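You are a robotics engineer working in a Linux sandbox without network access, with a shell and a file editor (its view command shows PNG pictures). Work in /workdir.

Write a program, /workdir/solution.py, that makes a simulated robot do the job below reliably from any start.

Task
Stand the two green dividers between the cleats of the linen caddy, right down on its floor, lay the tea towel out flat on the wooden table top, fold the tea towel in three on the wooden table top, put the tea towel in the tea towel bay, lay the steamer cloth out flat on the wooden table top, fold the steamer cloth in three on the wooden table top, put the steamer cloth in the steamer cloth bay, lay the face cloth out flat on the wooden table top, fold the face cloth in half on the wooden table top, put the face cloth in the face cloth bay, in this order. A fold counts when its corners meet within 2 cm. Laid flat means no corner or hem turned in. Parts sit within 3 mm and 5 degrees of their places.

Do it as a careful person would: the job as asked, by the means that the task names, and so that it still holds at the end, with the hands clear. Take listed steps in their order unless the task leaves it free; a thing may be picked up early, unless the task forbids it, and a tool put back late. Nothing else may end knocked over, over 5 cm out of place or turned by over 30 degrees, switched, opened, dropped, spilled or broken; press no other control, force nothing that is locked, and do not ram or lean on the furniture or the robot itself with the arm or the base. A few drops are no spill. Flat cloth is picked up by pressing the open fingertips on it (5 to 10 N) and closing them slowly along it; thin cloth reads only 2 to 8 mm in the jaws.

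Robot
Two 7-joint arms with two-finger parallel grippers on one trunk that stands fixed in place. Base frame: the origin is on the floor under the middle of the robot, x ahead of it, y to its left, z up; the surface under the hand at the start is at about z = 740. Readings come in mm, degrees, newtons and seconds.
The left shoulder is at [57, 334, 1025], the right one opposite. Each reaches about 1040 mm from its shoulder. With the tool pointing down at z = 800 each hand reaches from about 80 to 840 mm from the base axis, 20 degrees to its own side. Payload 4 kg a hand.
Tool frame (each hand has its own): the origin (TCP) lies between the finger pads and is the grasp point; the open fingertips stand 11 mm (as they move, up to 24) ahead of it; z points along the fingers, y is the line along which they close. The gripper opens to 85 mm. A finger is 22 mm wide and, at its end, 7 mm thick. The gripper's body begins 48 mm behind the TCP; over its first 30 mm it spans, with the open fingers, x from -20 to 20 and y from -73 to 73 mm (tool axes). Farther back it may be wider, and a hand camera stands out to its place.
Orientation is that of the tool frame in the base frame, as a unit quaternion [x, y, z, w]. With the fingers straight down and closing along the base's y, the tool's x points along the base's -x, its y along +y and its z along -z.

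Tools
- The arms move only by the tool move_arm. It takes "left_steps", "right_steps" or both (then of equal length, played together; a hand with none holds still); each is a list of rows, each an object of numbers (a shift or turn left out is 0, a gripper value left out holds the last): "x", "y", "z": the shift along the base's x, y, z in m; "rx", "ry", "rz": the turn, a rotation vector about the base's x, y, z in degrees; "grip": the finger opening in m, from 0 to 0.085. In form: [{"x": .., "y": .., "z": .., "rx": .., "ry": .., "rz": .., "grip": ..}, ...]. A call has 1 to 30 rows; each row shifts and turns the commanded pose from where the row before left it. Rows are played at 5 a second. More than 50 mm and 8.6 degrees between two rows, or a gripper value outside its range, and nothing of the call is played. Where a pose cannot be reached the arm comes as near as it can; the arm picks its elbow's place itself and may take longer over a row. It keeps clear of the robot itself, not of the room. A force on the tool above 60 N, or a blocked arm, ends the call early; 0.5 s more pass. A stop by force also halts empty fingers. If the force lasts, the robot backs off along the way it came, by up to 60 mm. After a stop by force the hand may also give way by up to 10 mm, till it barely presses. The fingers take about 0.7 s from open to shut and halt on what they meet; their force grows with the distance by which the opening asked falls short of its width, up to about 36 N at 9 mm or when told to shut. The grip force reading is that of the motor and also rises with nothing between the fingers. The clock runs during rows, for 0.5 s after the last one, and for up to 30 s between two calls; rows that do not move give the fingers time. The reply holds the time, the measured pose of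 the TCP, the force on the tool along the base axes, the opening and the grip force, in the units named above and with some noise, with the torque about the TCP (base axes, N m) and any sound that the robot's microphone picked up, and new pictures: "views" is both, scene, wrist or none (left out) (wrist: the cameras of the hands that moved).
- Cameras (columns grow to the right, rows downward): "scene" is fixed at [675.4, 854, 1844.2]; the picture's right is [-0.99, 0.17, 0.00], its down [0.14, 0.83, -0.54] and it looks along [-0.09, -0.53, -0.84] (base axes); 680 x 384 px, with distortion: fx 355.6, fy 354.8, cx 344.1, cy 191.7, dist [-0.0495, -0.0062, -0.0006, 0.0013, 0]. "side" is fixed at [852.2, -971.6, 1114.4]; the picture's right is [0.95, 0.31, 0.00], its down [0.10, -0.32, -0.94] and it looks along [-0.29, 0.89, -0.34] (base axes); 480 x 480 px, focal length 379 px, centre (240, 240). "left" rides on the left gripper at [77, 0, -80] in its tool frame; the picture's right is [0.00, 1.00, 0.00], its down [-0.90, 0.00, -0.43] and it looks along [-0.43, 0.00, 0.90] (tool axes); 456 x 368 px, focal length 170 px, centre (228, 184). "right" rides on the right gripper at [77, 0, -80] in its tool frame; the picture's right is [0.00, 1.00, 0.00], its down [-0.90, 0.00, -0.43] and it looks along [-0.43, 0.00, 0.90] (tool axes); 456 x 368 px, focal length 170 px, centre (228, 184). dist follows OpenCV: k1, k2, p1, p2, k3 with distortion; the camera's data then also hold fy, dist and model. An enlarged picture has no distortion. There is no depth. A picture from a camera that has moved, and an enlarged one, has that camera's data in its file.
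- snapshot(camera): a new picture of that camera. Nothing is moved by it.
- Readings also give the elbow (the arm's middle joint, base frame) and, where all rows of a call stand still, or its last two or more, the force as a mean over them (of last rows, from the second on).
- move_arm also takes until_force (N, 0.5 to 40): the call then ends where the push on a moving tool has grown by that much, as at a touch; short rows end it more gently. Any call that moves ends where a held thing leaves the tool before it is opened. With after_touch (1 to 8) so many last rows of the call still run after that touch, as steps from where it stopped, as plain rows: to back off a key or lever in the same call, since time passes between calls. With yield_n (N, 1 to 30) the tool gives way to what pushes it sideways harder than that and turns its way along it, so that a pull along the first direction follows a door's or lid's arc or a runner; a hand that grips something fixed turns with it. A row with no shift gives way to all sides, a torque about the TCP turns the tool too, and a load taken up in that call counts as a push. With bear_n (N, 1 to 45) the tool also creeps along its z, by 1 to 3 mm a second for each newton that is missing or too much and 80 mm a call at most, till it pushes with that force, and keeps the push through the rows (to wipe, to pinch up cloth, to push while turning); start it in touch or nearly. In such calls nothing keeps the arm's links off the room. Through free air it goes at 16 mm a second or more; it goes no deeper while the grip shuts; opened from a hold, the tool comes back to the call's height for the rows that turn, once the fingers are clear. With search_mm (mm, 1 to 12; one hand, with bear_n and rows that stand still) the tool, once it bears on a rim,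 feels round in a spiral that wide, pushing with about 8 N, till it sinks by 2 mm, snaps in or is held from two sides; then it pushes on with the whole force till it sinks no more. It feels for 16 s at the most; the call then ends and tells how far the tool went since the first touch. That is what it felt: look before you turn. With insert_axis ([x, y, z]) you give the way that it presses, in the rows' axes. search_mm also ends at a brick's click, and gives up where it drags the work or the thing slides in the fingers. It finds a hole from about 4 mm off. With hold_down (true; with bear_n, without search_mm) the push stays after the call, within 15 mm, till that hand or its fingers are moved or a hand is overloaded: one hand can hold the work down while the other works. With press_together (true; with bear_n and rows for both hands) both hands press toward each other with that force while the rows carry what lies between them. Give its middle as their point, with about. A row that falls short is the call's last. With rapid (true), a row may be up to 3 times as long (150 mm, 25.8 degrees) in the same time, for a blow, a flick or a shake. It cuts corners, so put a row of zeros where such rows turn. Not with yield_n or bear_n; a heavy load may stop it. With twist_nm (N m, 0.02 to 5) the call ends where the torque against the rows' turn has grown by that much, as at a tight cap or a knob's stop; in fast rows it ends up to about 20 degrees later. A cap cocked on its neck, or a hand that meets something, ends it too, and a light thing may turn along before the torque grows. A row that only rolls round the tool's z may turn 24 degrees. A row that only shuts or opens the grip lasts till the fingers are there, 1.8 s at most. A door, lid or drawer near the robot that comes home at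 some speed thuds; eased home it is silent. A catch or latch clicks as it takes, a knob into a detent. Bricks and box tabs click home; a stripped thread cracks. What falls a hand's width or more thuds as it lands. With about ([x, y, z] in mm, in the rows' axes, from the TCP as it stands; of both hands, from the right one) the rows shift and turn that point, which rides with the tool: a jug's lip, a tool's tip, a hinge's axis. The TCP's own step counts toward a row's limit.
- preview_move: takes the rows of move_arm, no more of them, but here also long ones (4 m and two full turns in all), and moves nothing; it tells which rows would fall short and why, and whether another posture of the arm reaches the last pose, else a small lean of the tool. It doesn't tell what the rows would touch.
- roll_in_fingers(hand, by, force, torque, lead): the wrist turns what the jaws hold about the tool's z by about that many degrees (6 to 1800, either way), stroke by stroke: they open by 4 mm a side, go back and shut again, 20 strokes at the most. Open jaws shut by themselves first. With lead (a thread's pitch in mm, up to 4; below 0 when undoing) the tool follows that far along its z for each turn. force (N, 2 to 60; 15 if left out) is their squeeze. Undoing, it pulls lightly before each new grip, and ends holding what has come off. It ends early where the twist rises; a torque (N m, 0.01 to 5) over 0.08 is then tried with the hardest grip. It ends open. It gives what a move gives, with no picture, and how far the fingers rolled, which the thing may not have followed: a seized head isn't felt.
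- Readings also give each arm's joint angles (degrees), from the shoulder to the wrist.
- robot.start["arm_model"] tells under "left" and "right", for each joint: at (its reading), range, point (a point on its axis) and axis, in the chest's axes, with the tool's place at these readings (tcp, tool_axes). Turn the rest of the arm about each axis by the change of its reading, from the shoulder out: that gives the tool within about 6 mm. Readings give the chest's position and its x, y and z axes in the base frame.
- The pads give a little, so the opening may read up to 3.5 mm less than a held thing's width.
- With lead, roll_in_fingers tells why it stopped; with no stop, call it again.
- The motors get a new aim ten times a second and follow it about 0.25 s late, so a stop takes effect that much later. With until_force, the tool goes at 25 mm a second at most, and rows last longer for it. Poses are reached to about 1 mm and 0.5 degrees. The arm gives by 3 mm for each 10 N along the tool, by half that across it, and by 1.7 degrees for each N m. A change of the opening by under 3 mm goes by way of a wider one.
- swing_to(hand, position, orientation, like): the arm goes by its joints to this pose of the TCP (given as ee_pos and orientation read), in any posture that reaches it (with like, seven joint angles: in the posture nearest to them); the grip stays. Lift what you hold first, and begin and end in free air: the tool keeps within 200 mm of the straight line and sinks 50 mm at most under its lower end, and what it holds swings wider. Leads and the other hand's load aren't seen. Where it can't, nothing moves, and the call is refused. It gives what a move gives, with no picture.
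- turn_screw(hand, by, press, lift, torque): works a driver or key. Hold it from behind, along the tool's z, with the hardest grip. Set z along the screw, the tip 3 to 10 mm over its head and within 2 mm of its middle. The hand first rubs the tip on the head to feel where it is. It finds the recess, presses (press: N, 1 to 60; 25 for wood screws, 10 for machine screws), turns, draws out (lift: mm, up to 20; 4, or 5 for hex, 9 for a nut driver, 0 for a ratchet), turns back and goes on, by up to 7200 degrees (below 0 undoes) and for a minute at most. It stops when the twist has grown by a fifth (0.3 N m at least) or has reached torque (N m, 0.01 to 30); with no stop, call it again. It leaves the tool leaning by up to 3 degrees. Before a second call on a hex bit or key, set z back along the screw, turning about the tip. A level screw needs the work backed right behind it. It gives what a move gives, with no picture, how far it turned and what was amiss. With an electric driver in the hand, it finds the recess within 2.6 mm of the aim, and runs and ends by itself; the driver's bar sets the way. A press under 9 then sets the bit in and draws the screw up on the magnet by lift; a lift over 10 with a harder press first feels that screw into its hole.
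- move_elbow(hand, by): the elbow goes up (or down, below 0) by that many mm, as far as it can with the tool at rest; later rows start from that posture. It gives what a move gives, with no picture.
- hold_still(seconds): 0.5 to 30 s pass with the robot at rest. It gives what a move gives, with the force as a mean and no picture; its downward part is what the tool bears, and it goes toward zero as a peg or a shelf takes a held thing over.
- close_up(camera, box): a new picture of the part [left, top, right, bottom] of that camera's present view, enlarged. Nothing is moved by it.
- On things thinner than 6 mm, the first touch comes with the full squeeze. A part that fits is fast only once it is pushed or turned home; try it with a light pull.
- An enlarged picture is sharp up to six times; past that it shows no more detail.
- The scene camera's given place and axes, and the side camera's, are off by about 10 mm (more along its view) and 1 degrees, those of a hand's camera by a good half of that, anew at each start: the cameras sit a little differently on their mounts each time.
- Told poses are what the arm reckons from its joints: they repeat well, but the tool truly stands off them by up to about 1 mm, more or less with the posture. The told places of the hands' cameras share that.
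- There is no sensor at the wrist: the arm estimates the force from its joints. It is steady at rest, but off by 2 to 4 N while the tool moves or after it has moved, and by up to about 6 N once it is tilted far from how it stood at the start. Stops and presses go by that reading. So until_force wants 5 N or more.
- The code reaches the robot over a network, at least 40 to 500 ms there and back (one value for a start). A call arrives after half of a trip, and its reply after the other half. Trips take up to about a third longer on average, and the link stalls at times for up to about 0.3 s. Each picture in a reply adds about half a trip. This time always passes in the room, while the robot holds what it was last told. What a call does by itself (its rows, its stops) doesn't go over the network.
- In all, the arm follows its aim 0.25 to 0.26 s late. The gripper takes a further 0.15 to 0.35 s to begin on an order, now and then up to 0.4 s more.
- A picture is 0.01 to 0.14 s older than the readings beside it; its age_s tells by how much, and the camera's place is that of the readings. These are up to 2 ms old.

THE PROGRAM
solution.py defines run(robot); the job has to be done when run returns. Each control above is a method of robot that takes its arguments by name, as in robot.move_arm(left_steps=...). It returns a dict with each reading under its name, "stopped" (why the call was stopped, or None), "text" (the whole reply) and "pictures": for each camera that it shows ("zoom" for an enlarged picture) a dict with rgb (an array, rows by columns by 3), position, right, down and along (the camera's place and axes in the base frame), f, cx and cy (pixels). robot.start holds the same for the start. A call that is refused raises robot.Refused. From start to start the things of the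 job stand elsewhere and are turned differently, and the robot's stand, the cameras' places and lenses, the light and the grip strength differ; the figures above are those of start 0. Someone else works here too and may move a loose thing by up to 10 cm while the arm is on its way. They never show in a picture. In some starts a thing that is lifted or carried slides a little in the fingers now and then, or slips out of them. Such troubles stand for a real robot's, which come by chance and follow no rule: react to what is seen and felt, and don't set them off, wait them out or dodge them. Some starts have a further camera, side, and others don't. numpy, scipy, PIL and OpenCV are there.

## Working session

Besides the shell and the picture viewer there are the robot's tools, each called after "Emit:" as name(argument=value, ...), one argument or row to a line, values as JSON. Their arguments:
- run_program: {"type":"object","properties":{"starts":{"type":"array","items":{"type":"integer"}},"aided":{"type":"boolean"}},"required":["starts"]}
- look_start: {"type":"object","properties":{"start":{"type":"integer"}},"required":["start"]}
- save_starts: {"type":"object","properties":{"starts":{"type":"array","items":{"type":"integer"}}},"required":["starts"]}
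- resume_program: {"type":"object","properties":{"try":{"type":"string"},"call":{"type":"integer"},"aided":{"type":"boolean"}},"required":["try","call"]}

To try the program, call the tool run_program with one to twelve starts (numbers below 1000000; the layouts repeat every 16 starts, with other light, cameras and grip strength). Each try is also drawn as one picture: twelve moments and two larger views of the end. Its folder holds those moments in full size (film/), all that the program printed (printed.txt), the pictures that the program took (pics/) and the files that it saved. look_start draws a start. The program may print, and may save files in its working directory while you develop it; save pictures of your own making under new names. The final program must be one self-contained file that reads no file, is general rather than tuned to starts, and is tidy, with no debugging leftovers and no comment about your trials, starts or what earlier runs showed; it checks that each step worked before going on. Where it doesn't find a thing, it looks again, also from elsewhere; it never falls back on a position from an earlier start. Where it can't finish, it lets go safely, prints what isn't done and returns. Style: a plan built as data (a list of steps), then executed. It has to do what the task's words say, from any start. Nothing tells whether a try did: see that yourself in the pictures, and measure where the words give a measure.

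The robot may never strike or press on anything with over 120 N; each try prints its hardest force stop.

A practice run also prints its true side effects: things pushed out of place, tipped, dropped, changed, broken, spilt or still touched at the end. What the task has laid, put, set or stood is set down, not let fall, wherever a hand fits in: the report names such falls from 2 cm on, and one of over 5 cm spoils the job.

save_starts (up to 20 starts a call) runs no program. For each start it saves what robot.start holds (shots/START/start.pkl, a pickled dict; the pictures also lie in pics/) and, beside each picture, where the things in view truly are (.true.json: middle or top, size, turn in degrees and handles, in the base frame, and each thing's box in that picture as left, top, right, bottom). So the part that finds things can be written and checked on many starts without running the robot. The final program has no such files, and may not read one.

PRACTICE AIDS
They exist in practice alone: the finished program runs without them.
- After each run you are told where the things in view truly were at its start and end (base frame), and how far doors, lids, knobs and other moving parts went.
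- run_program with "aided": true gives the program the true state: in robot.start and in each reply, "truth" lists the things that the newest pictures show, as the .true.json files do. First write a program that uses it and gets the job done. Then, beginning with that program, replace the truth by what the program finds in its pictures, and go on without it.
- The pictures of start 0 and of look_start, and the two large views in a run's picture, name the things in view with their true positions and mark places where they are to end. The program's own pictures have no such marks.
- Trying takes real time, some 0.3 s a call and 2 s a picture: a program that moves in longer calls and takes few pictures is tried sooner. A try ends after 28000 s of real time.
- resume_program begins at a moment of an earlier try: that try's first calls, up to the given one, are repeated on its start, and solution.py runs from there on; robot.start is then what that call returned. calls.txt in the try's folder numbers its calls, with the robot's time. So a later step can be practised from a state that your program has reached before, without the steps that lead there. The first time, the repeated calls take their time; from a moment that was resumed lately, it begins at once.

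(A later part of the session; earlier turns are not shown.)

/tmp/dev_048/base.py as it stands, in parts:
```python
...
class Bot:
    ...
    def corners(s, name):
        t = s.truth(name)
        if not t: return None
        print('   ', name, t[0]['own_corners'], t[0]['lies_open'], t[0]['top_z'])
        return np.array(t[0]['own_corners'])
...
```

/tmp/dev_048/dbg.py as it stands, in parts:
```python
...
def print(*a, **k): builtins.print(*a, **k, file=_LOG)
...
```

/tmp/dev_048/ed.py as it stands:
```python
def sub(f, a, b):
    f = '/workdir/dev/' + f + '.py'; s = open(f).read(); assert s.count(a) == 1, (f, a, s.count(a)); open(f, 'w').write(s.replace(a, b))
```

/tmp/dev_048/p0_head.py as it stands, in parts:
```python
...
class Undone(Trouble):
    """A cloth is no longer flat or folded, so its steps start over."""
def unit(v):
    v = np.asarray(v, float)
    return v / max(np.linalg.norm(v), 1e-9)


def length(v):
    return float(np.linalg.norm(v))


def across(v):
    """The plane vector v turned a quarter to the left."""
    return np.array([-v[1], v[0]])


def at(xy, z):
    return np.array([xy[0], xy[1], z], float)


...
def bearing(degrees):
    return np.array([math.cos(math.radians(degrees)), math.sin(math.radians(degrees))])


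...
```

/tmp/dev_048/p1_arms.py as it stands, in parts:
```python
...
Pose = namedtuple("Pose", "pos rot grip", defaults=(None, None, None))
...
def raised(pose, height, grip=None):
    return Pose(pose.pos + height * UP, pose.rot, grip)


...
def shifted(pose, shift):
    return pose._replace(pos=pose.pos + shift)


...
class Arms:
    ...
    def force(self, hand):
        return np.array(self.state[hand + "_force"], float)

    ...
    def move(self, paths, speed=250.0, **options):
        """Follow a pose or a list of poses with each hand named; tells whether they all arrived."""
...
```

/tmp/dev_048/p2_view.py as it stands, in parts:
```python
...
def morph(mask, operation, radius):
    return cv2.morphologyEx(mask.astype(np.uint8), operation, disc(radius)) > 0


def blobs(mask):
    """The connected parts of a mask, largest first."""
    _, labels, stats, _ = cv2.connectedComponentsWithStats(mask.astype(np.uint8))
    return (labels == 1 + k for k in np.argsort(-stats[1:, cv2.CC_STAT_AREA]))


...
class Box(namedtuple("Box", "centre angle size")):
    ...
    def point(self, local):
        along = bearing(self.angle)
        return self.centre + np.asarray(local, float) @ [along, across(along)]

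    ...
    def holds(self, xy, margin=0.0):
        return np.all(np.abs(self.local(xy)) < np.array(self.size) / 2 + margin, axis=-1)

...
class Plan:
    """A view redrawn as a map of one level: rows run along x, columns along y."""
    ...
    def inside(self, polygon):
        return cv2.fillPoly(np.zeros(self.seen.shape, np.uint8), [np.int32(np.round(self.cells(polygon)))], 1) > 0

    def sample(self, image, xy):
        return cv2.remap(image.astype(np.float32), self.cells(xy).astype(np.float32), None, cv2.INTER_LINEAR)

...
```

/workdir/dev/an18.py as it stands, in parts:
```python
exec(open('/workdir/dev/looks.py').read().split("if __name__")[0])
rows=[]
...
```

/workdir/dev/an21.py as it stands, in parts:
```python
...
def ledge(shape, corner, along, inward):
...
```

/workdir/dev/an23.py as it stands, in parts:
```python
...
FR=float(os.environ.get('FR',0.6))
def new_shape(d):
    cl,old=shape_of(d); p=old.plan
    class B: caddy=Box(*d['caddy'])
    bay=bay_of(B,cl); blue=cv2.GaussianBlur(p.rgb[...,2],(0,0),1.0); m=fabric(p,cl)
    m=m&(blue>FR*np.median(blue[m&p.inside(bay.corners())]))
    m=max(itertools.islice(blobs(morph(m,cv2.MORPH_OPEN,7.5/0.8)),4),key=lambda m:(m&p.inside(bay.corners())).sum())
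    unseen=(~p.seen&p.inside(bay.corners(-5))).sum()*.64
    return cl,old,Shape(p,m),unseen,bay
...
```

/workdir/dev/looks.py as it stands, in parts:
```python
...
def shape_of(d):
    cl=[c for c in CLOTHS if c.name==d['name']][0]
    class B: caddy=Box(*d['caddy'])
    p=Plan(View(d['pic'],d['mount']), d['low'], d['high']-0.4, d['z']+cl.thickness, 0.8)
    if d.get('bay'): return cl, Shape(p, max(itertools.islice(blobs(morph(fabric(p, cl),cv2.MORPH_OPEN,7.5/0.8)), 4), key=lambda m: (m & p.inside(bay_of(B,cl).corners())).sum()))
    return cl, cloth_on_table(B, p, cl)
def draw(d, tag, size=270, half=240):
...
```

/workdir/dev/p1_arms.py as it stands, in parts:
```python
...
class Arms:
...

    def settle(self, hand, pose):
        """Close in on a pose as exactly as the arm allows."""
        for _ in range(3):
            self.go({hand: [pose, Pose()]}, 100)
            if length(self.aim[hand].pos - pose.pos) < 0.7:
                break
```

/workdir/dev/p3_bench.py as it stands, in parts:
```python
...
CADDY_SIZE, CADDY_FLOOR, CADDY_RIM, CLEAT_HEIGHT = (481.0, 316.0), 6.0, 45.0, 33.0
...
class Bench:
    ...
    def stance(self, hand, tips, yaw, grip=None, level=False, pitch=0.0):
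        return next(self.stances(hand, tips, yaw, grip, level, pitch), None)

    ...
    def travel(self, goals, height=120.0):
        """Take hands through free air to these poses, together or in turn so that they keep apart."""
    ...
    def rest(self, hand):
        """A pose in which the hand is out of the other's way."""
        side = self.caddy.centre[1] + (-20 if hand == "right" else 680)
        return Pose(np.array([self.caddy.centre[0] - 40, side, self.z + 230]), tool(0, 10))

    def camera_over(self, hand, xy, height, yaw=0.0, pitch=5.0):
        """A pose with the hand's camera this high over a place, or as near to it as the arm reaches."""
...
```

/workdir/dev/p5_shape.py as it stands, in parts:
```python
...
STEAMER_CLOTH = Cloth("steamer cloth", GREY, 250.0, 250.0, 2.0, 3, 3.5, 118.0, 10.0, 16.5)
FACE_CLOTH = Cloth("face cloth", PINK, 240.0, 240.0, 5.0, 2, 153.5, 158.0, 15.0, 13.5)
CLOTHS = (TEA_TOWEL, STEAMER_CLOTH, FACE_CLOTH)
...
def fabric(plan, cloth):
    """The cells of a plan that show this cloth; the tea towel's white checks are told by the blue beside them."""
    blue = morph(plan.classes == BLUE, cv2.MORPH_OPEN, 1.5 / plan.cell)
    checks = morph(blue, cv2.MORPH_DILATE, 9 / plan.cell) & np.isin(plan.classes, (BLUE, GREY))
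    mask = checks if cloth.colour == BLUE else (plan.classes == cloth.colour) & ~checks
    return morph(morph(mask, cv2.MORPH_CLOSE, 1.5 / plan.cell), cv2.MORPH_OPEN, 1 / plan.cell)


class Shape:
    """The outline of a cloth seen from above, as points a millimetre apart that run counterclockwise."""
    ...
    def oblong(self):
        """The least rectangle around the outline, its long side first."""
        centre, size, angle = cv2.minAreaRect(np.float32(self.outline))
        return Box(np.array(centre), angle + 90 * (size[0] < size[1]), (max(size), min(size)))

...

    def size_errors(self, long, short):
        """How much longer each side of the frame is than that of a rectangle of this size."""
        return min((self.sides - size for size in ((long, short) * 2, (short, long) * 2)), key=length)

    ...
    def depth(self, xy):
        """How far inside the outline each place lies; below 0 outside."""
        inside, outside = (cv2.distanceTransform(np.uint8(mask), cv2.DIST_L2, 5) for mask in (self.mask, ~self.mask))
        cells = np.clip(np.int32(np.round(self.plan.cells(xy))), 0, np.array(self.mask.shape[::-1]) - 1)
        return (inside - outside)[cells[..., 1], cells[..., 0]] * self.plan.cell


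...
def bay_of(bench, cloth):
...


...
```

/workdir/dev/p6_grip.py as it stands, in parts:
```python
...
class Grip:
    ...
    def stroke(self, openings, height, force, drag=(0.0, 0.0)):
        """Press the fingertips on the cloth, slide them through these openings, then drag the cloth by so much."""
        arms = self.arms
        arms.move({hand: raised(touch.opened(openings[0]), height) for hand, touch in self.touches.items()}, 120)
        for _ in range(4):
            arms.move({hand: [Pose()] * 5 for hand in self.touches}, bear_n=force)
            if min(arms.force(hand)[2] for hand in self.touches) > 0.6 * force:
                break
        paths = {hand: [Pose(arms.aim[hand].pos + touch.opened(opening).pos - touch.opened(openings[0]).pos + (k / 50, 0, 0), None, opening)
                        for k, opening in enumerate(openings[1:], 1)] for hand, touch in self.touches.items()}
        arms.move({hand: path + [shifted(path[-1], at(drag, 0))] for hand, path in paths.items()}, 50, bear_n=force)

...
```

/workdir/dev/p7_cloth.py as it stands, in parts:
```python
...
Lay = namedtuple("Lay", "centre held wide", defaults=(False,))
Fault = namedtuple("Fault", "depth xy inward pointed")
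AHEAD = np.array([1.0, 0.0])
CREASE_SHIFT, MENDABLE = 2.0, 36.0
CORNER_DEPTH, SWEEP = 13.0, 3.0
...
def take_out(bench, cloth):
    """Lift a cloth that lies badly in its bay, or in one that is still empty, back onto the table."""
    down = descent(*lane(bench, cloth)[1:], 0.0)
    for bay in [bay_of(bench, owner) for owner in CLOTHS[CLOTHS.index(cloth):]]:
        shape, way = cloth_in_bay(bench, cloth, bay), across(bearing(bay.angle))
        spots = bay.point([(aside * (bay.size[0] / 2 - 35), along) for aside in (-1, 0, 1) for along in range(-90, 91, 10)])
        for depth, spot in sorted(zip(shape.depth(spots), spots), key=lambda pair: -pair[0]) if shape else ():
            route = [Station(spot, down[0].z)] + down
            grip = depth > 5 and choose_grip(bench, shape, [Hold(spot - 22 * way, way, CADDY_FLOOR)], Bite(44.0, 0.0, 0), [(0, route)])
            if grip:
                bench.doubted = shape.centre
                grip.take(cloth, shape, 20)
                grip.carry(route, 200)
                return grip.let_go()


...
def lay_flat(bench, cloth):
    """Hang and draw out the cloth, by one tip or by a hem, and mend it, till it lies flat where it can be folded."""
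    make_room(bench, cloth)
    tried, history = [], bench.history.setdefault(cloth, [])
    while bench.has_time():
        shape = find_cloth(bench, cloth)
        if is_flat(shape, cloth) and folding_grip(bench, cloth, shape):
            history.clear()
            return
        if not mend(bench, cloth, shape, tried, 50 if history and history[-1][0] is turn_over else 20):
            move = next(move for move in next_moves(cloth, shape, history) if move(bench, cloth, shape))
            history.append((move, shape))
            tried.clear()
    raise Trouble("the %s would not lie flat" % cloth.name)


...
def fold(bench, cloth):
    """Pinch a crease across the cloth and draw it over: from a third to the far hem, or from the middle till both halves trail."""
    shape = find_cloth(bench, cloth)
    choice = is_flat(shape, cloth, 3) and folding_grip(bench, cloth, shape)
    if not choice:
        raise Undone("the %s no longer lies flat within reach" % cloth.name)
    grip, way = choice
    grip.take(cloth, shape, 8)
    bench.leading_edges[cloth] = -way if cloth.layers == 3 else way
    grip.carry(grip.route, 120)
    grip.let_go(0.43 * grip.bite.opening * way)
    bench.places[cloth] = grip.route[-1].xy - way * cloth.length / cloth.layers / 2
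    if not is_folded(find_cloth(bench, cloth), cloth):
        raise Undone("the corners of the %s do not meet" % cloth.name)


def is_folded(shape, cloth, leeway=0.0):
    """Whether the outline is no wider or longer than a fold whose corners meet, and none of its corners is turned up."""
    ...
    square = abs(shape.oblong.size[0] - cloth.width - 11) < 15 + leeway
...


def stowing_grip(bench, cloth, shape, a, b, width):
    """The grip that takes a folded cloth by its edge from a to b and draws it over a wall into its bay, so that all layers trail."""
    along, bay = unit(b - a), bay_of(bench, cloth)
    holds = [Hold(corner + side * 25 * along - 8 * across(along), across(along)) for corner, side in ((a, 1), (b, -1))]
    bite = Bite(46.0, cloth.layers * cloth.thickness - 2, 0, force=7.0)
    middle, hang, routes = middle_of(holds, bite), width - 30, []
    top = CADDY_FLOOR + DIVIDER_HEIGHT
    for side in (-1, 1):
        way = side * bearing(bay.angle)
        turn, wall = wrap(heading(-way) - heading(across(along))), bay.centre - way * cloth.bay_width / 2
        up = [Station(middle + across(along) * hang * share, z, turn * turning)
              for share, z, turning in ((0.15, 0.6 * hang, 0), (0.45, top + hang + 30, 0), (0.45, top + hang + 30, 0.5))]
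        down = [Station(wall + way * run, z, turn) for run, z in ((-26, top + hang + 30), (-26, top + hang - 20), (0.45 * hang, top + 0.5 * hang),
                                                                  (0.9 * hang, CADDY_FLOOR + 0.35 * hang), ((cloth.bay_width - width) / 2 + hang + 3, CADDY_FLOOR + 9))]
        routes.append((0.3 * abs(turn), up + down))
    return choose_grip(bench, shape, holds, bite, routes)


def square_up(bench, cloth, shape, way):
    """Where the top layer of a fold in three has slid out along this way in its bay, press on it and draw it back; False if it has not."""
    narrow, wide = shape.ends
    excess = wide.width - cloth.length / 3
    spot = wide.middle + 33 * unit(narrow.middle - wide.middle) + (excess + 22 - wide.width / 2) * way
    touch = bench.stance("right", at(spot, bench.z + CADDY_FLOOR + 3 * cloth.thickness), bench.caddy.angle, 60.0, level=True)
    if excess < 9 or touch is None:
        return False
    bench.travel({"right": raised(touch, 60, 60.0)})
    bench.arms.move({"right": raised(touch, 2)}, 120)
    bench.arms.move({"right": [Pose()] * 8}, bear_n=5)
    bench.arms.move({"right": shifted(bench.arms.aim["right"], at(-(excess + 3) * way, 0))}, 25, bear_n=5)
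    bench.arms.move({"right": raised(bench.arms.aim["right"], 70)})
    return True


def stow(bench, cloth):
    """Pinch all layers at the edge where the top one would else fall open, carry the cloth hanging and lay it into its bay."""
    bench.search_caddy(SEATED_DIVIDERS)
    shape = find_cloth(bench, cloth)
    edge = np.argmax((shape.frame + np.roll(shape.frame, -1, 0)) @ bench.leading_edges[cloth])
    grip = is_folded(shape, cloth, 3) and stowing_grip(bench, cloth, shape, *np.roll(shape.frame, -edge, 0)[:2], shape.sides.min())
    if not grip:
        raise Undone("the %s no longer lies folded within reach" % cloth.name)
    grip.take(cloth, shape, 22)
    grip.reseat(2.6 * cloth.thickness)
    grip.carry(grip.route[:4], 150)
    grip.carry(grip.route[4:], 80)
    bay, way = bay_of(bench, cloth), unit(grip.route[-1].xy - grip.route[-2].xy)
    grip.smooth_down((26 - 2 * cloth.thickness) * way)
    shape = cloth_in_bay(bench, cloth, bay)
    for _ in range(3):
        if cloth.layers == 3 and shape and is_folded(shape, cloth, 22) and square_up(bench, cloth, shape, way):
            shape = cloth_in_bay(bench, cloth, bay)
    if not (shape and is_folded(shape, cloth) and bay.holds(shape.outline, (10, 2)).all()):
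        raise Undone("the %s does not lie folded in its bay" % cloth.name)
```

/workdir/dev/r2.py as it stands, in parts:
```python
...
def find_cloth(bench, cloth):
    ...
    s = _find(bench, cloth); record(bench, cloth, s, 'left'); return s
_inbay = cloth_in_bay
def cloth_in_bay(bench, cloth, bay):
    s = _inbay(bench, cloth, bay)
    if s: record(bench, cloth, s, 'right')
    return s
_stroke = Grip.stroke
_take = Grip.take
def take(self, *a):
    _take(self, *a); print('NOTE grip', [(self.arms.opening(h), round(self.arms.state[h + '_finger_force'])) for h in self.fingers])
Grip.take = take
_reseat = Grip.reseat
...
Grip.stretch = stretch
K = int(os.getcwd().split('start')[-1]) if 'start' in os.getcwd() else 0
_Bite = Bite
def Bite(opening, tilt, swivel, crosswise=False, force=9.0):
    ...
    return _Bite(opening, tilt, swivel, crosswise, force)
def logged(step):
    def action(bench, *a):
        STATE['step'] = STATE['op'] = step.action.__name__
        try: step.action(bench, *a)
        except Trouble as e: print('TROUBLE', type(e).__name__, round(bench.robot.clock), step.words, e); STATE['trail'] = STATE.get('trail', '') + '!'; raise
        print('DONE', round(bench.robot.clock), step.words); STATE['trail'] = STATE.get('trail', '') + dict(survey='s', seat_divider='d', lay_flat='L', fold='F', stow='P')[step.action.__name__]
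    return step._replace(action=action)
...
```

View /tmp/m.png

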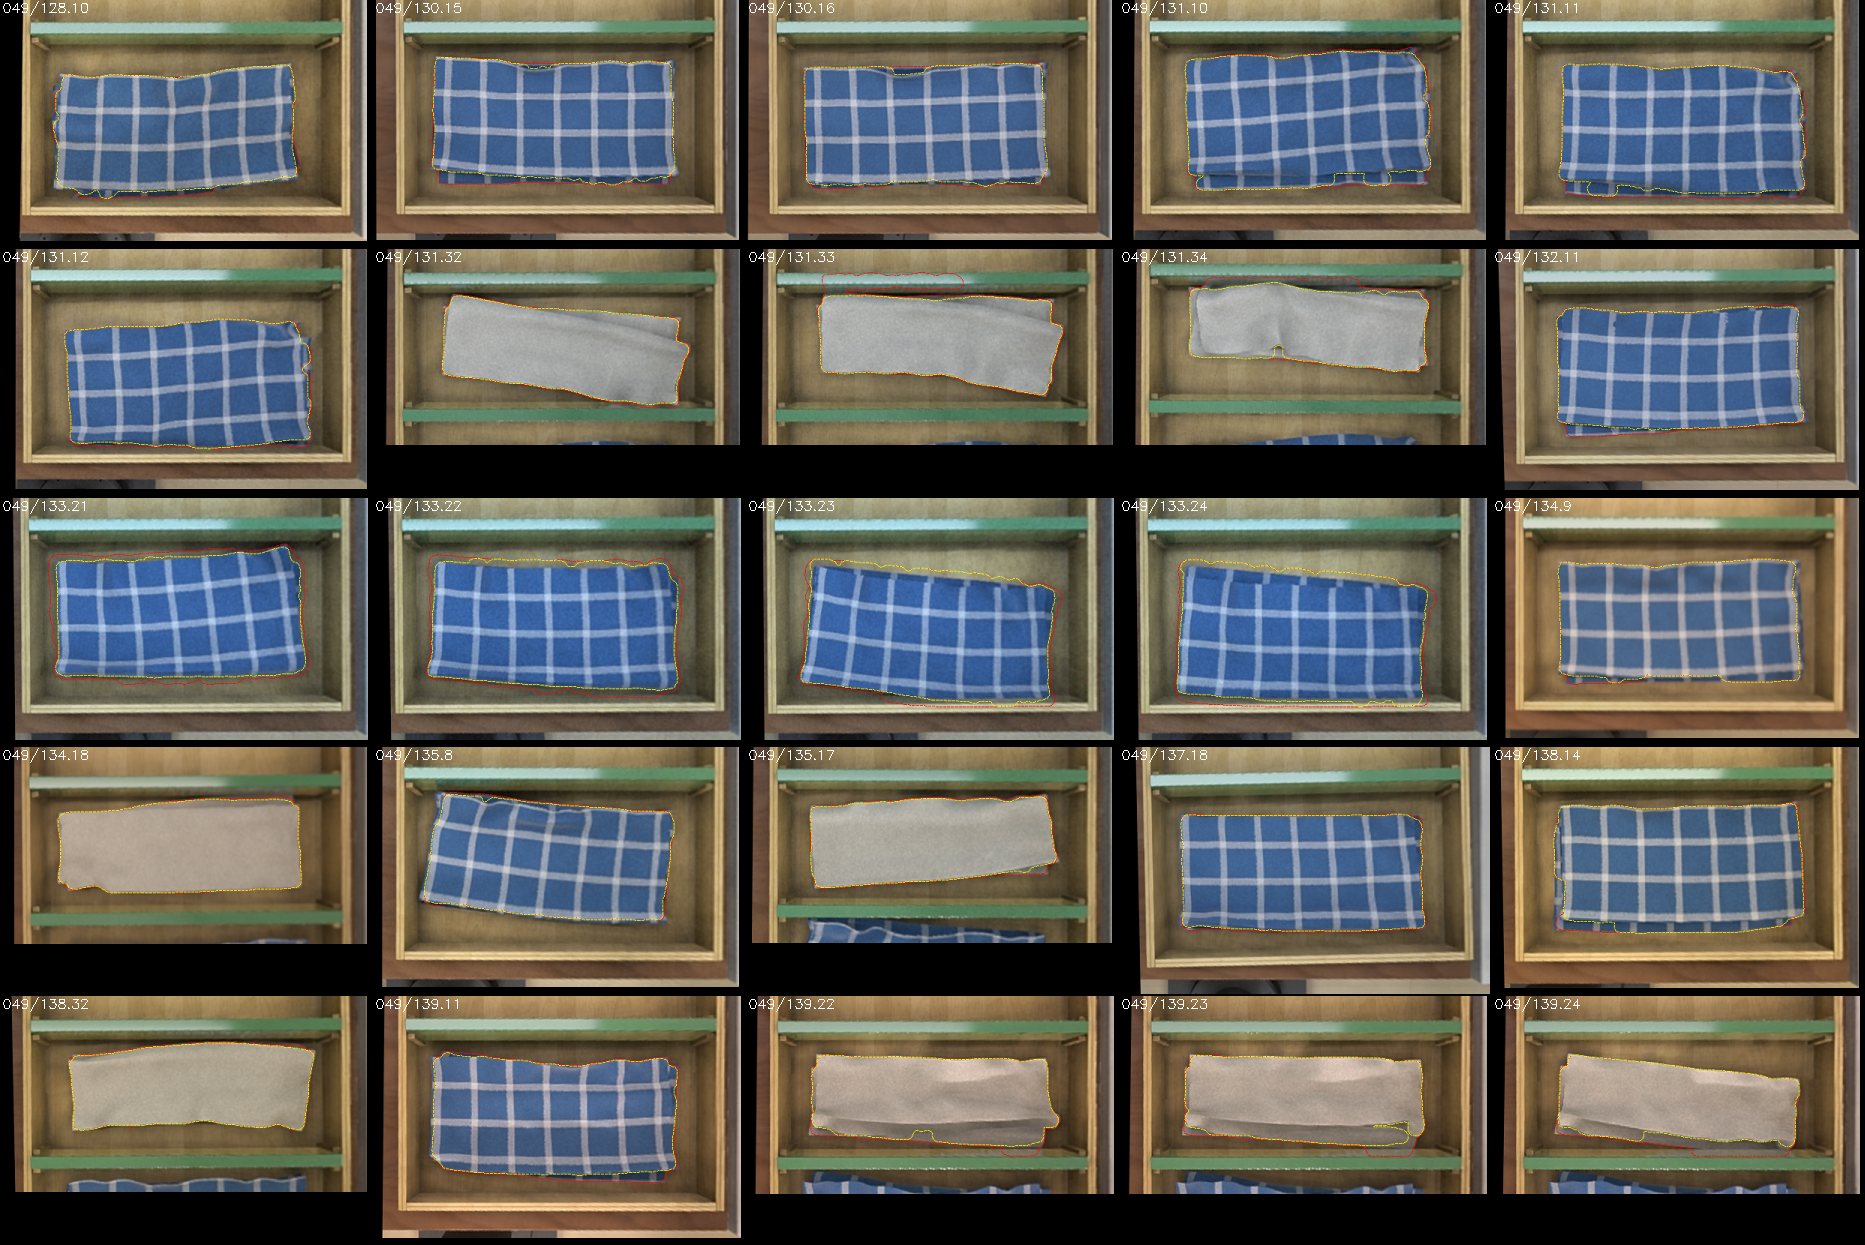

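```bash
cd /workdir; python3 - <<'EOF'
s=open('dev/an23.py').read()
s=s.replace("m=m&(blue>FR*np.median(blue[m&p.inside(bay.corners())]))","sure=(p.classes==cl.colour)&p.inside(bay.corners(-3)); m=m&morph(sure|(blue>FR*np.median(blue[sure])),cv2.MORPH_CLOSE,4)")
open('dev/an23.py','w').write(s)
EOF
FR=0.85 python3 dev/an23.py 044 045 048 049
```

```text
044 81 10 tea towel [130. 132. 262.] [125. 130. 259.] True True
044 83 16 tea towel [129. 152. 266.] [123. 148. 263.] False False
044 83 26 tea towel [127. 148. 274.] [123. 142. 270.] False False
044 86 12 face cloth [105. 108. 203.] [105. 106. 202.] False False
044 86 22 face cloth [103. 126. 256.] [103. 123. 256.] False False
044 87 13 tea towel [125. 130. 263.] [122. 125. 260.] True True
044 88 13 steamer cloth [ 61. 115. 249.] [ 61. 110. 248.] False False
044 89 19 tea towel [125. 133. 261.] [122. 130. 256.] True True
044 90 25 tea towel [125. 134. 286.] [124. 133. 282.] False False
044 91 11 steamer cloth [ 86. 100. 258.] [ 86.  90. 258.] False True
048 116 10 tea towel [125. 131. 261.] [123. 127. 260.] True False
048 117 14 tea towel [131. 138. 262.] [126. 136. 261.] True True
048 118 10 tea towel [138. 138. 264.] [134. 137. 260.] True True
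048 118 28 face cloth [117. 125. 256.] [117. 122. 256.] True True
048 119 10 tea towel [123. 127. 264.] [119. 124. 261.] True True
048 119 18 steamer cloth [ 93. 115. 262.] [ 93. 108. 262.] False False
048 119 43 steamer cloth [ 99. 109. 265.] [ 85.  99. 263.] False True
048 119 61 steamer cloth [ 81. 127. 259.] [ 81. 103. 259.] False False
048 120 16 tea towel [126. 131. 267.] [123. 125. 264.] True True
048 121 22 tea towel [124. 126. 258.] [121. 123. 256.] True True
048 121 31 steamer cloth [103. 122. 262.] [103. 112. 262.] False False
048 121 56 steamer cloth [ 87.  88. 261.] [ 78.  87. 259.] True True
048 122 13 tea towel [149. 152. 263.] [146. 148. 261.] False False
048 123 22 tea towel [126. 126. 260.] [123. 125. 255.] False False
048 124 9 tea towel [124. 145. 261.] [122. 142. 259.] False True
048 125 8 tea towel [123. 142. 265.] [118. 140. 260.] True True
048 126 7 tea towel [137. 148. 264.] [134. 145. 262.] False False
048 127 8 tea towel [132. 165. 274.] [128. 162. 275.] False False
049 128 9 tea towel [122. 151. 260.] [121. 149. 258.] False False
049 128 10 tea towel [123. 132. 261.] [122. 130. 258.] True True
049 129 7 tea towel [125. 127. 263.] [122. 125. 261.] True True
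049 130 15 tea towel [132. 136. 260.] [129. 134. 258.] True True
049 130 16 tea towel [130. 132. 258.] [127. 128. 256.] True True
049 131 10 tea towel [143. 147. 262.] [141. 141. 258.] False True
049 131 11 tea towel [137. 141. 263.] [130. 138. 260.] True True
049 131 12 tea towel [128. 135. 263.] [123. 128. 260.] True True
049 131 32 steamer cloth [ 88.  99. 265.] [ 88.  91. 265.] True True
049 131 33 steamer cloth [103. 108. 263.] [ 86. 103. 263.] False False
049 131 34 steamer cloth [ 87.  89. 258.] [ 73.  83. 257.] True True
049 132 11 tea towel [128. 137. 264.] [124. 135. 261.] True True
049 132 12 tea towel [129. 134. 264.] [125. 130. 260.] True True
049 133 21 tea towel [135. 142. 274.] [122. 138. 267.] True True
049 133 22 tea towel [134. 150. 273.] [123. 134. 266.] False True
049 133 23 tea towel [133. 137. 278.] [115. 126. 264.] False True
049 133 24 tea towel [133. 153. 277.] [116. 136. 266.] False True
049 134 9 tea towel [131. 131. 257.] [128. 129. 255.] True True
049 135 8 tea towel [119. 123. 260.] [118. 118. 259.] True True
049 136 19 tea towel [132. 141. 266.] [131. 137. 262.] True True
049 136 20 tea towel [132. 134. 263.] [129. 130. 259.] True True
049 137 18 tea towel [124. 125. 262.] [119. 122. 258.] True True
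049 137 29 steamer cloth [ 85. 106. 268.] [ 84. 102. 268.] False False
049 138 14 tea towel [133. 135. 268.] [130. 133. 265.] True True
049 138 30 steamer cloth [ 84.  93. 263.] [ 83.  85. 263.] True True
049 139 11 tea towel [128. 134. 264.] [124. 129. 260.] True True
049 139 22 steamer cloth [ 86. 104. 265.] [ 86.  94. 265.] False True
049 139 23 steamer cloth [ 86. 103. 257.] [ 87.  95. 259.] False True
049 139 24 steamer cloth [ 87.  87. 258.] [ 78.  87. 257.] True True
92
```

View /tmp/m.png

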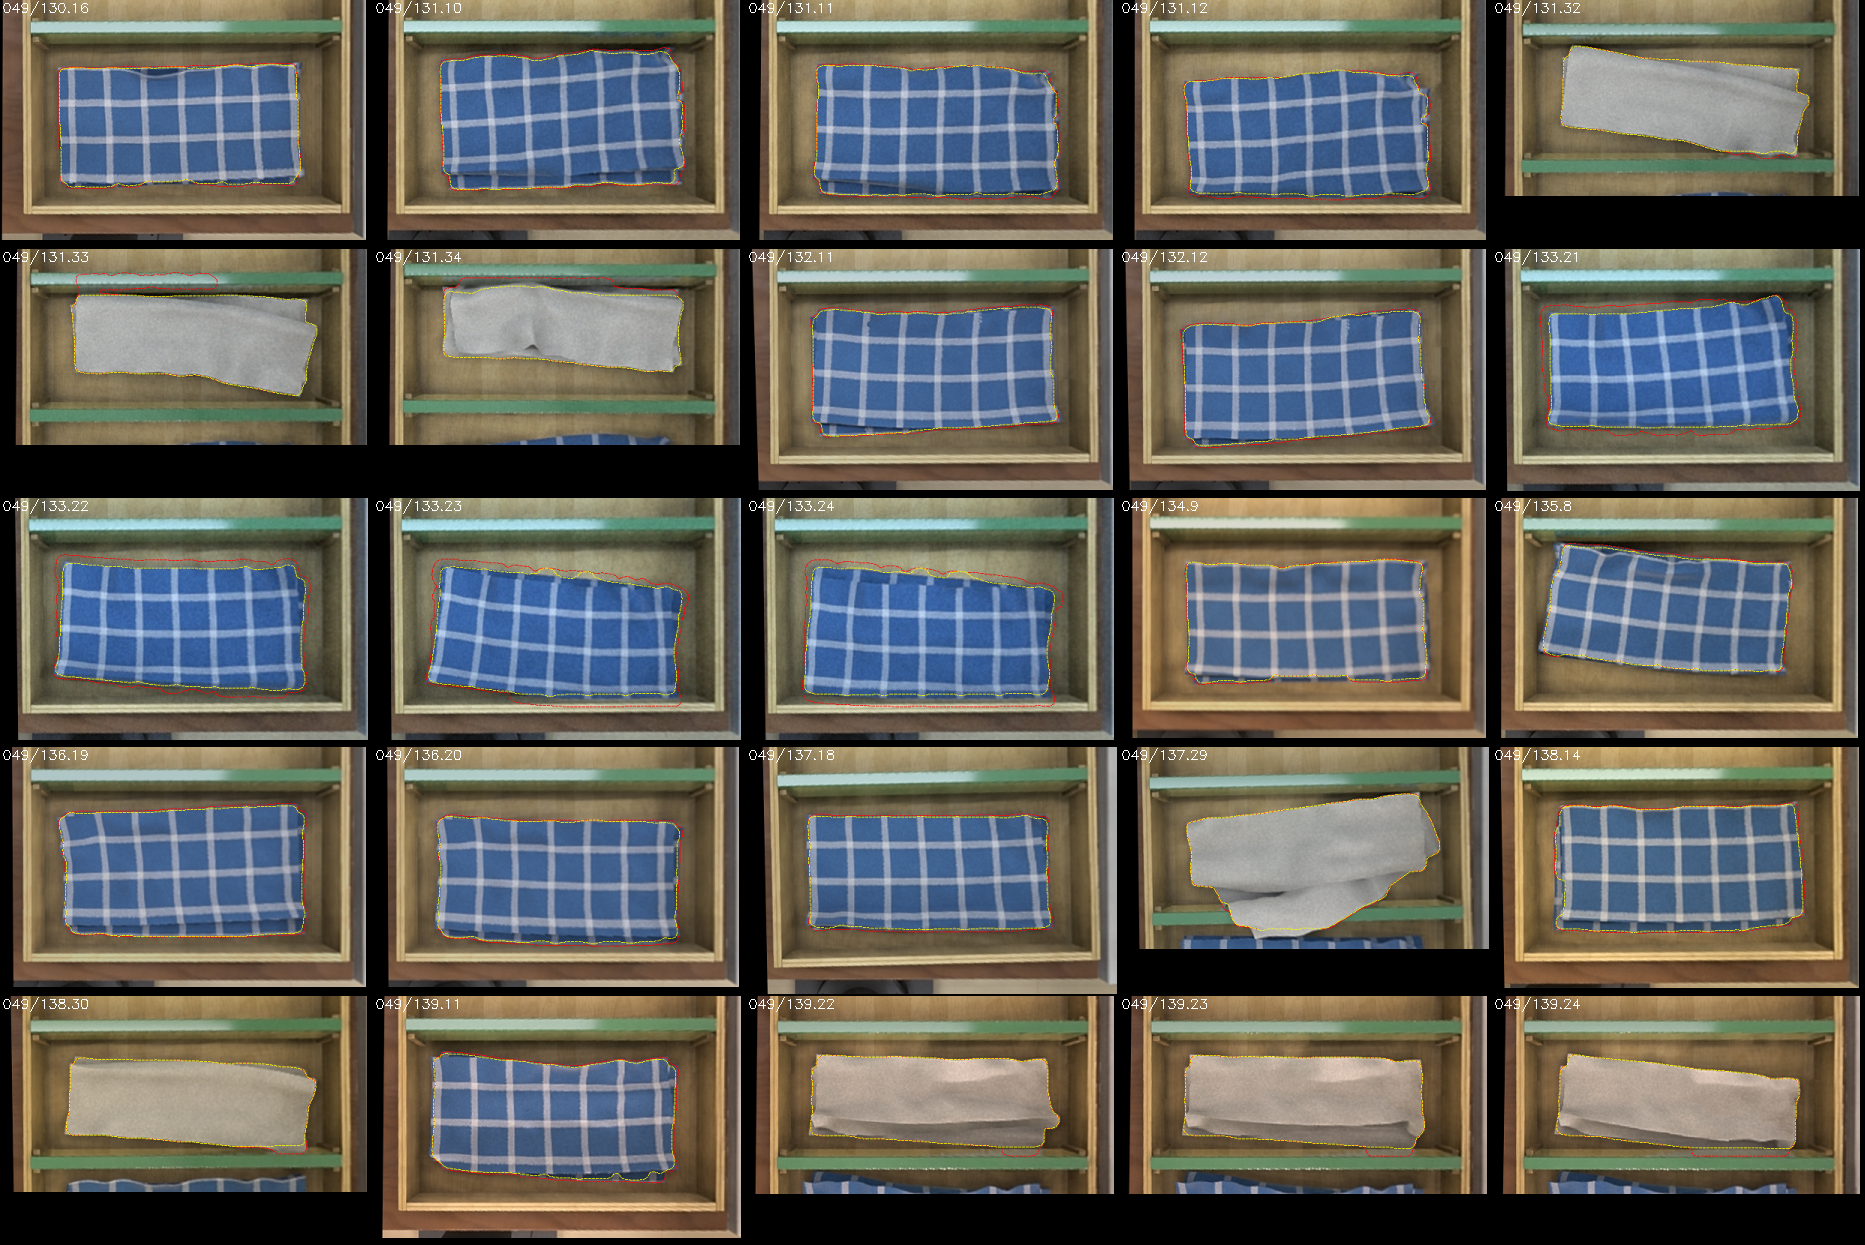

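```bash
cd /workdir; cp -r dev /tmp/dev_049; python3 - <<'EOF'
exec(open('/workdir/dev/ed.py').read())
sub('p5_shape', '''def cloth_in_bay(bench, cloth, bay):
    """Bring the right camera over a bay and give the shape of what shows of the cloth there, if any."""
    bench.travel({"left": bench.rest("left"), "right": bench.camera_over("right", bay.point((0, 30)), 360, bay.angle + 90, 2)})
    frame, z = bay.corners(45), bench.z + CADDY_FLOOR + cloth.layers * cloth.thickness
    plan = Plan(bench.view("right", np.insert(frame, 2, z, 1)), frame.min(0), frame.max(0), z, 0.8)
    masks = itertools.islice(blobs(morph(fabric(plan, cloth), cv2.MORPH_OPEN, 7.5 / plan.cell)), 4)
    mask = max(masks, key=lambda mask: (mask & plan.inside(bay.corners())).sum(), default=None)
    return Shape(plan, mask) if mask is not None and mask.sum() * plan.cell ** 2 > 6000 else None
''', '''def cloth_in_bay(plan, cloth, bay):
    """The shape of this cloth in the plan of a bay, without the shaded wood and the dim mirror images beside it; None if it is not there."""
    sure = (plan.classes == cloth.colour) & plan.inside(bay.corners(-3))
    if not sure.any():
        return None
    blue = cv2.GaussianBlur(plan.rgb[..., 2], (0, 0), 1.0)
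    likely = morph(morph(sure | (blue > 0.85 * np.median(blue[sure])), cv2.MORPH_CLOSE, 4), cv2.MORPH_DILATE, 1)
    masks = itertools.islice(blobs(morph(fabric(plan, cloth) & likely, cv2.MORPH_OPEN, 7.5 / plan.cell)), 4)
    mask = max(masks, key=lambda mask: (mask & sure).sum(), default=None)
    return Shape(plan, mask) if mask is not None and mask.sum() * plan.cell ** 2 > 6000 else None


def look_into(bench, cloth, bay):
    """Bring the right camera over a bay and give the shape of what shows of the cloth there, if any."""
    bench.travel({"left": bench.rest("left"), "right": bench.camera_over("right", bay.point((0, 30)), 360, bay.angle + 90, 2)})
    frame, z = bay.corners(45), bench.z + CADDY_FLOOR + cloth.layers * cloth.thickness
    view = bench.view("right", np.insert(frame, 2, z, 1))
    return cloth_in_bay(Plan(view, frame.min(0), frame.max(0), z, 0.8), cloth, bay)
''')
sub('p5_shape', '''    def size_errors(self, long, short):''', '''    def ledge(self, corner, along, inward):
        """How wide a strip of a lower layer shows, in the shade of the top one, along the outline from this corner of the oblong."""
        runs, steps = np.arange(20.0, 60.0, 2.0)[:, None], np.arange(60.0)[:, None]
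        rim = corner + runs * along
        rim += (self.depth(rim[:, None] + steps * inward) > 0).argmax(1)[:, None] * inward
        strips = np.array(list(itertools.product(range(6, 45), np.arange(-0.1, 0.21, 0.05))))
        widths = strips[:, :1] - strips[:, 1:] * runs.T
        light = cv2.GaussianBlur(np.log(self.plan.rgb.sum(-1) + 10.0), (0, 0), 1.0)
        inner, outer = (self.plan.sample(light, rim + (widths + side)[..., None] * inward) for side in (1.7, -1.7))
        contrast = np.median((inner - outer) * (widths > 5), 1)
        return strips[contrast.argmax(), 0] if contrast.max() > 0.11 else 0.0

    def size_errors(self, long, short):''')
sub('p7_cloth', "shape, way = cloth_in_bay(bench, cloth, bay), across(bearing(bay.angle))", "shape, way = look_into(bench, cloth, bay), across(bearing(bay.angle))")
s=open('dev/p7_cloth.py').read()
a=s.index('def square_up('); b=s.index('def stow(')
s=s[:a]+'''def slip_of(shape, cloth, way):
    """Where the top layer of a fold lies farthest off the one below, and the shift that puts it right; way leads from its hem to its crease."""
    if cloth.layers == 3:
        narrow, wide = shape.ends
        excess = max(wide.width - cloth.length / 3, 0)
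        return Slip(wide.middle + 33 * unit(narrow.middle - wide.middle) + (excess + 22 - wide.width / 2) * way, -excess * way)
    along, (long, short) = bearing(shape.oblong.angle), shape.oblong.size
    inward = across(along) * np.sign(across(along) @ way)
    corners = {side: shape.oblong.centre + (side * long * along - short * inward) / 2 for side in (-1, 1)}
    aside = sum(side * shape.ledge(corner, inward, -side * along) for side, corner in corners.items()) * along
    slips = []
    for side, corner in corners.items():
        gap = shape.ledge(corner, -side * along, inward)
        slips.append(Slip(corner - 55 * side * along - aside / 2 + (gap + 30) * inward, aside - gap * inward))
    return max(slips, key=lambda slip: length(slip.shift))


def square_up(bench, cloth, slip):
    """Press on the top layer of a cloth in its bay and draw it into place; False if that is needless or out of reach."""
    arms, top = bench.arms, bench.z + CADDY_FLOOR + cloth.layers * cloth.thickness
    touch = bench.stance("right", at(slip.xy, top - 5), bench.caddy.angle, 60.0, level=True)
    if length(slip.shift) < 11.5 or touch is None:
        return False
    bench.travel({"right": raised(touch, 65, 60.0)})
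    arms.move({"right": raised(touch, 2)}, 120)
    arms.press(["right"], 6)
    arms.move({"right": shifted(arms.aim["right"], at(slip.shift + 2 * unit(slip.shift), 0))}, 25, bear_n=6)
    arms.move({"right": raised(arms.aim["right"], 70)})
    return True


'''+s[b:]
a=s.index("    shape = cloth_in_bay(bench, cloth, bay)\n    for _ in range(3):")
s=s[:a]+'''    shape = look_into(bench, cloth, bay)
    for _ in range(4):
        if not (shape and is_folded(shape, cloth, 22) and square_up(bench, cloth, slip_of(shape, cloth, way))):
            break
        shape = look_into(bench, cloth, bay)
    inside = shape and bay.holds(shape.outline, (10, 2)).all()
    if not (inside and is_folded(shape, cloth) and length(slip_of(shape, cloth, way).shift) < MOST_SLIP):
        raise Undone("the %s does not lie folded in its bay" % cloth.name)
'''
open('dev/p7_cloth.py','w').write(s)
sub('p7_cloth','''Fault = namedtuple("Fault", "depth xy inward pointed")
''','''Fault = namedtuple("Fault", "depth xy inward pointed")
Slip = namedtuple("Slip", "xy shift")
''')
sub('p7_cloth','CREASE_SHIFT, MENDABLE = 2.0, 36.0','CREASE_SHIFT, MENDABLE, MOST_SLIP = 2.0, 36.0, 15.5')
sub('p7_cloth','''    if not is_folded(find_cloth(bench, cloth), cloth):
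        raise''','''    shape = find_cloth(bench, cloth)
    if not is_folded(shape, cloth) or length(slip_of(shape, cloth, bench.leading_edges[cloth]).shift) > MOST_SLIP:
        raise''')
sub('p6_grip','''        for _ in range(4):
            arms.move({hand: [Pose()] * 5 for hand in self.touches}, bear_n=force)
            if min(arms.force(hand)[2] for hand in self.touches) > 0.6 * force:
                break
''','''        arms.press(self.touches, force)
''')
sub('p1_arms','''    def settle(self, hand, pose):''','''    def press(self, hands, force):
        """Let these hands creep along their fingers till they bear with about this force."""
        for _ in range(4):
            self.move({hand: [Pose()] * 5 for hand in hands}, bear_n=force)
            if min(self.force(hand)[2] for hand in hands) > 0.6 * force:
                break

    def settle(self, hand, pose):''')
sub('p5_shape','153.5, 158.0, 15.0, 13.5)','153.5, 158.0, 17.0, 14.0)')
sub('p7_cloth','bite = Bite(46.0, cloth.layers * cloth.thickness - 2, 0, force=7.0)','bite = Bite(46.0, 2.5, 0, force=8.0) if cloth.layers == 3 else Bite(46.0, 8.0, 0, force=7.0)')
s=open('dev/looks.py').read()
a=s.index("    if d.get('bay'): return"); b=s.index("    return cl, cloth_on_table")
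open('dev/looks.py','w').write(s[:a]+"    if d.get('bay'): return cl, cloth_in_bay(p, cl, bay_of(B,cl))\n"+s[b:])
s=open('dev/r2.py').read()
s=s.replace("_inbay = cloth_in_bay\ndef cloth_in_bay(","_inbay = look_into\ndef look_into(")
a=s.index("K = int("); b=s.index("def logged(")
s=s[:a]+'''_square = square_up
def square_up(bench, cloth, slip):
    print('SLIP', cloth.name, np.round(slip.xy), np.round(slip.shift)); return _square(bench, cloth, slip)
#VARIANT
'''+s[b:]
open('dev/r2.py','w').write(s)
EOF
cat dev/an18.py; grep -n "square_up\|cloth_in_bay" /tmp/smoke4.py; cat /tmp/smoke4.py
```

```text
exec(open('/workdir/dev/looks.py').read().split("if __name__")[0])
rows=[]
for run in sys.argv[1:]:
  for f in sorted(glob.glob('/workdir/runs/%s_start*/looks.pkl'%run)):
    D=pickle.load(open(f,'rb')); k=f.split('start')[1].split('/')[0]
    for i,d in enumerate(D):
        if d['truth'] and (d['bay'] and d['step']=='stow' or d['step']=='fold' and i and D[i-1]['step']=='fold' and D[i-1]['acts']):
            cl,s=shape_of(d); c=np.array(d['truth']['own_corners'])
            sd=sorted(round(length((c[j]-c[j-1])[:2])) for j in range(4))
            w=np.array([e.width for e in s.ends]); l=np.array([s.oblong.size[0]]*2); F=turned_in(s)
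            rows.append('%s %s %s.%-2d d %3d %3d L %3d %3d | w %+3d %+3d l %+3d %+3d a%.2f fault %2d top %2d %s'%(cl.name[:3],'bay' if d['bay'] else 'tab',run+'/'+k,i,*sd,*np.sort(w-cl.length/cl.layers),*np.sort(l-cl.width),s.area/(cl.width*cl.length/cl.layers),F[0].depth if F else 0,d['truth']['top_z']-(746 if d['bay'] else 740),'ok' if is_folded(s,cl) else 'NO'))
print('\n'.join(sorted(rows)))
5:_cib=cloth_in_bay
12:            def cloth_in_bay(bench,cloth,bay):
exec(open('/workdir/dev/an5.py').read().split("if __name__=='__main__':\n  for f")[0])
has_moved=lambda *a: False
firm_hold=lambda c: 0
Bench.search_caddy=lambda s,m: None
_cib=cloth_in_bay
for f in sorted(glob.glob('/workdir/runs/048_start*/looks.pkl')):
    D=pickle.load(open(f,'rb')); k=int(f.split('start')[1].split('/')[0]); n=0
    for i,d in enumerate(D[:-1]):
        if d['step']=='stow' and d['acts'] and not d['bay'] and D[i+1]['bay']:
            cl,s=shape_of(d); b=bench_for(d,k); b.history={cl:[]}; m=b.robot._r; m.mingap=m.minslack=1e9
            after=shape_of(D[i+1])[1]; seen=[]
            def cloth_in_bay(bench,cloth,bay):
                p=bench.camera_over("right", bay.point((0, 30)), 360, bay.angle + 90, 2); bench.travel({"left": bench.rest("left"), "right": p})
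                R=p.rot; v=View(dict(rgb=np.zeros((368,456,3),np.uint8),position=p.pos+R.apply(CAMERA),right=R.apply([0,1,0]),down=R.apply([-.9,0,-.43]),along=R.apply([-.43,0,.9]),f=182,cx=228,cy=184),np.zeros(6))
                pl=Plan(v,bay.corners().min(0),bay.corners().max(0),752,2.); seen.append(round(pl.seen[pl.inside(bay.corners(-3))].mean(),3))
                return after
            find_cloth=lambda *a: s; b.leading_edges[cl]=-d['acts'][0][0][0][2]
            try: stow(b,cl); r='ok'
            except Trouble as e: r=str(e)[-20:]
            t=m.st['clock']
            try: take_out(b,cl); r2='out'
            except Trouble as e: r2=e
            say(k,i,cl.name[:3],r,r2,round(m.mingap),round(m.minslack),round(t),round(m.st['clock']),seen[0],len(seen))
```

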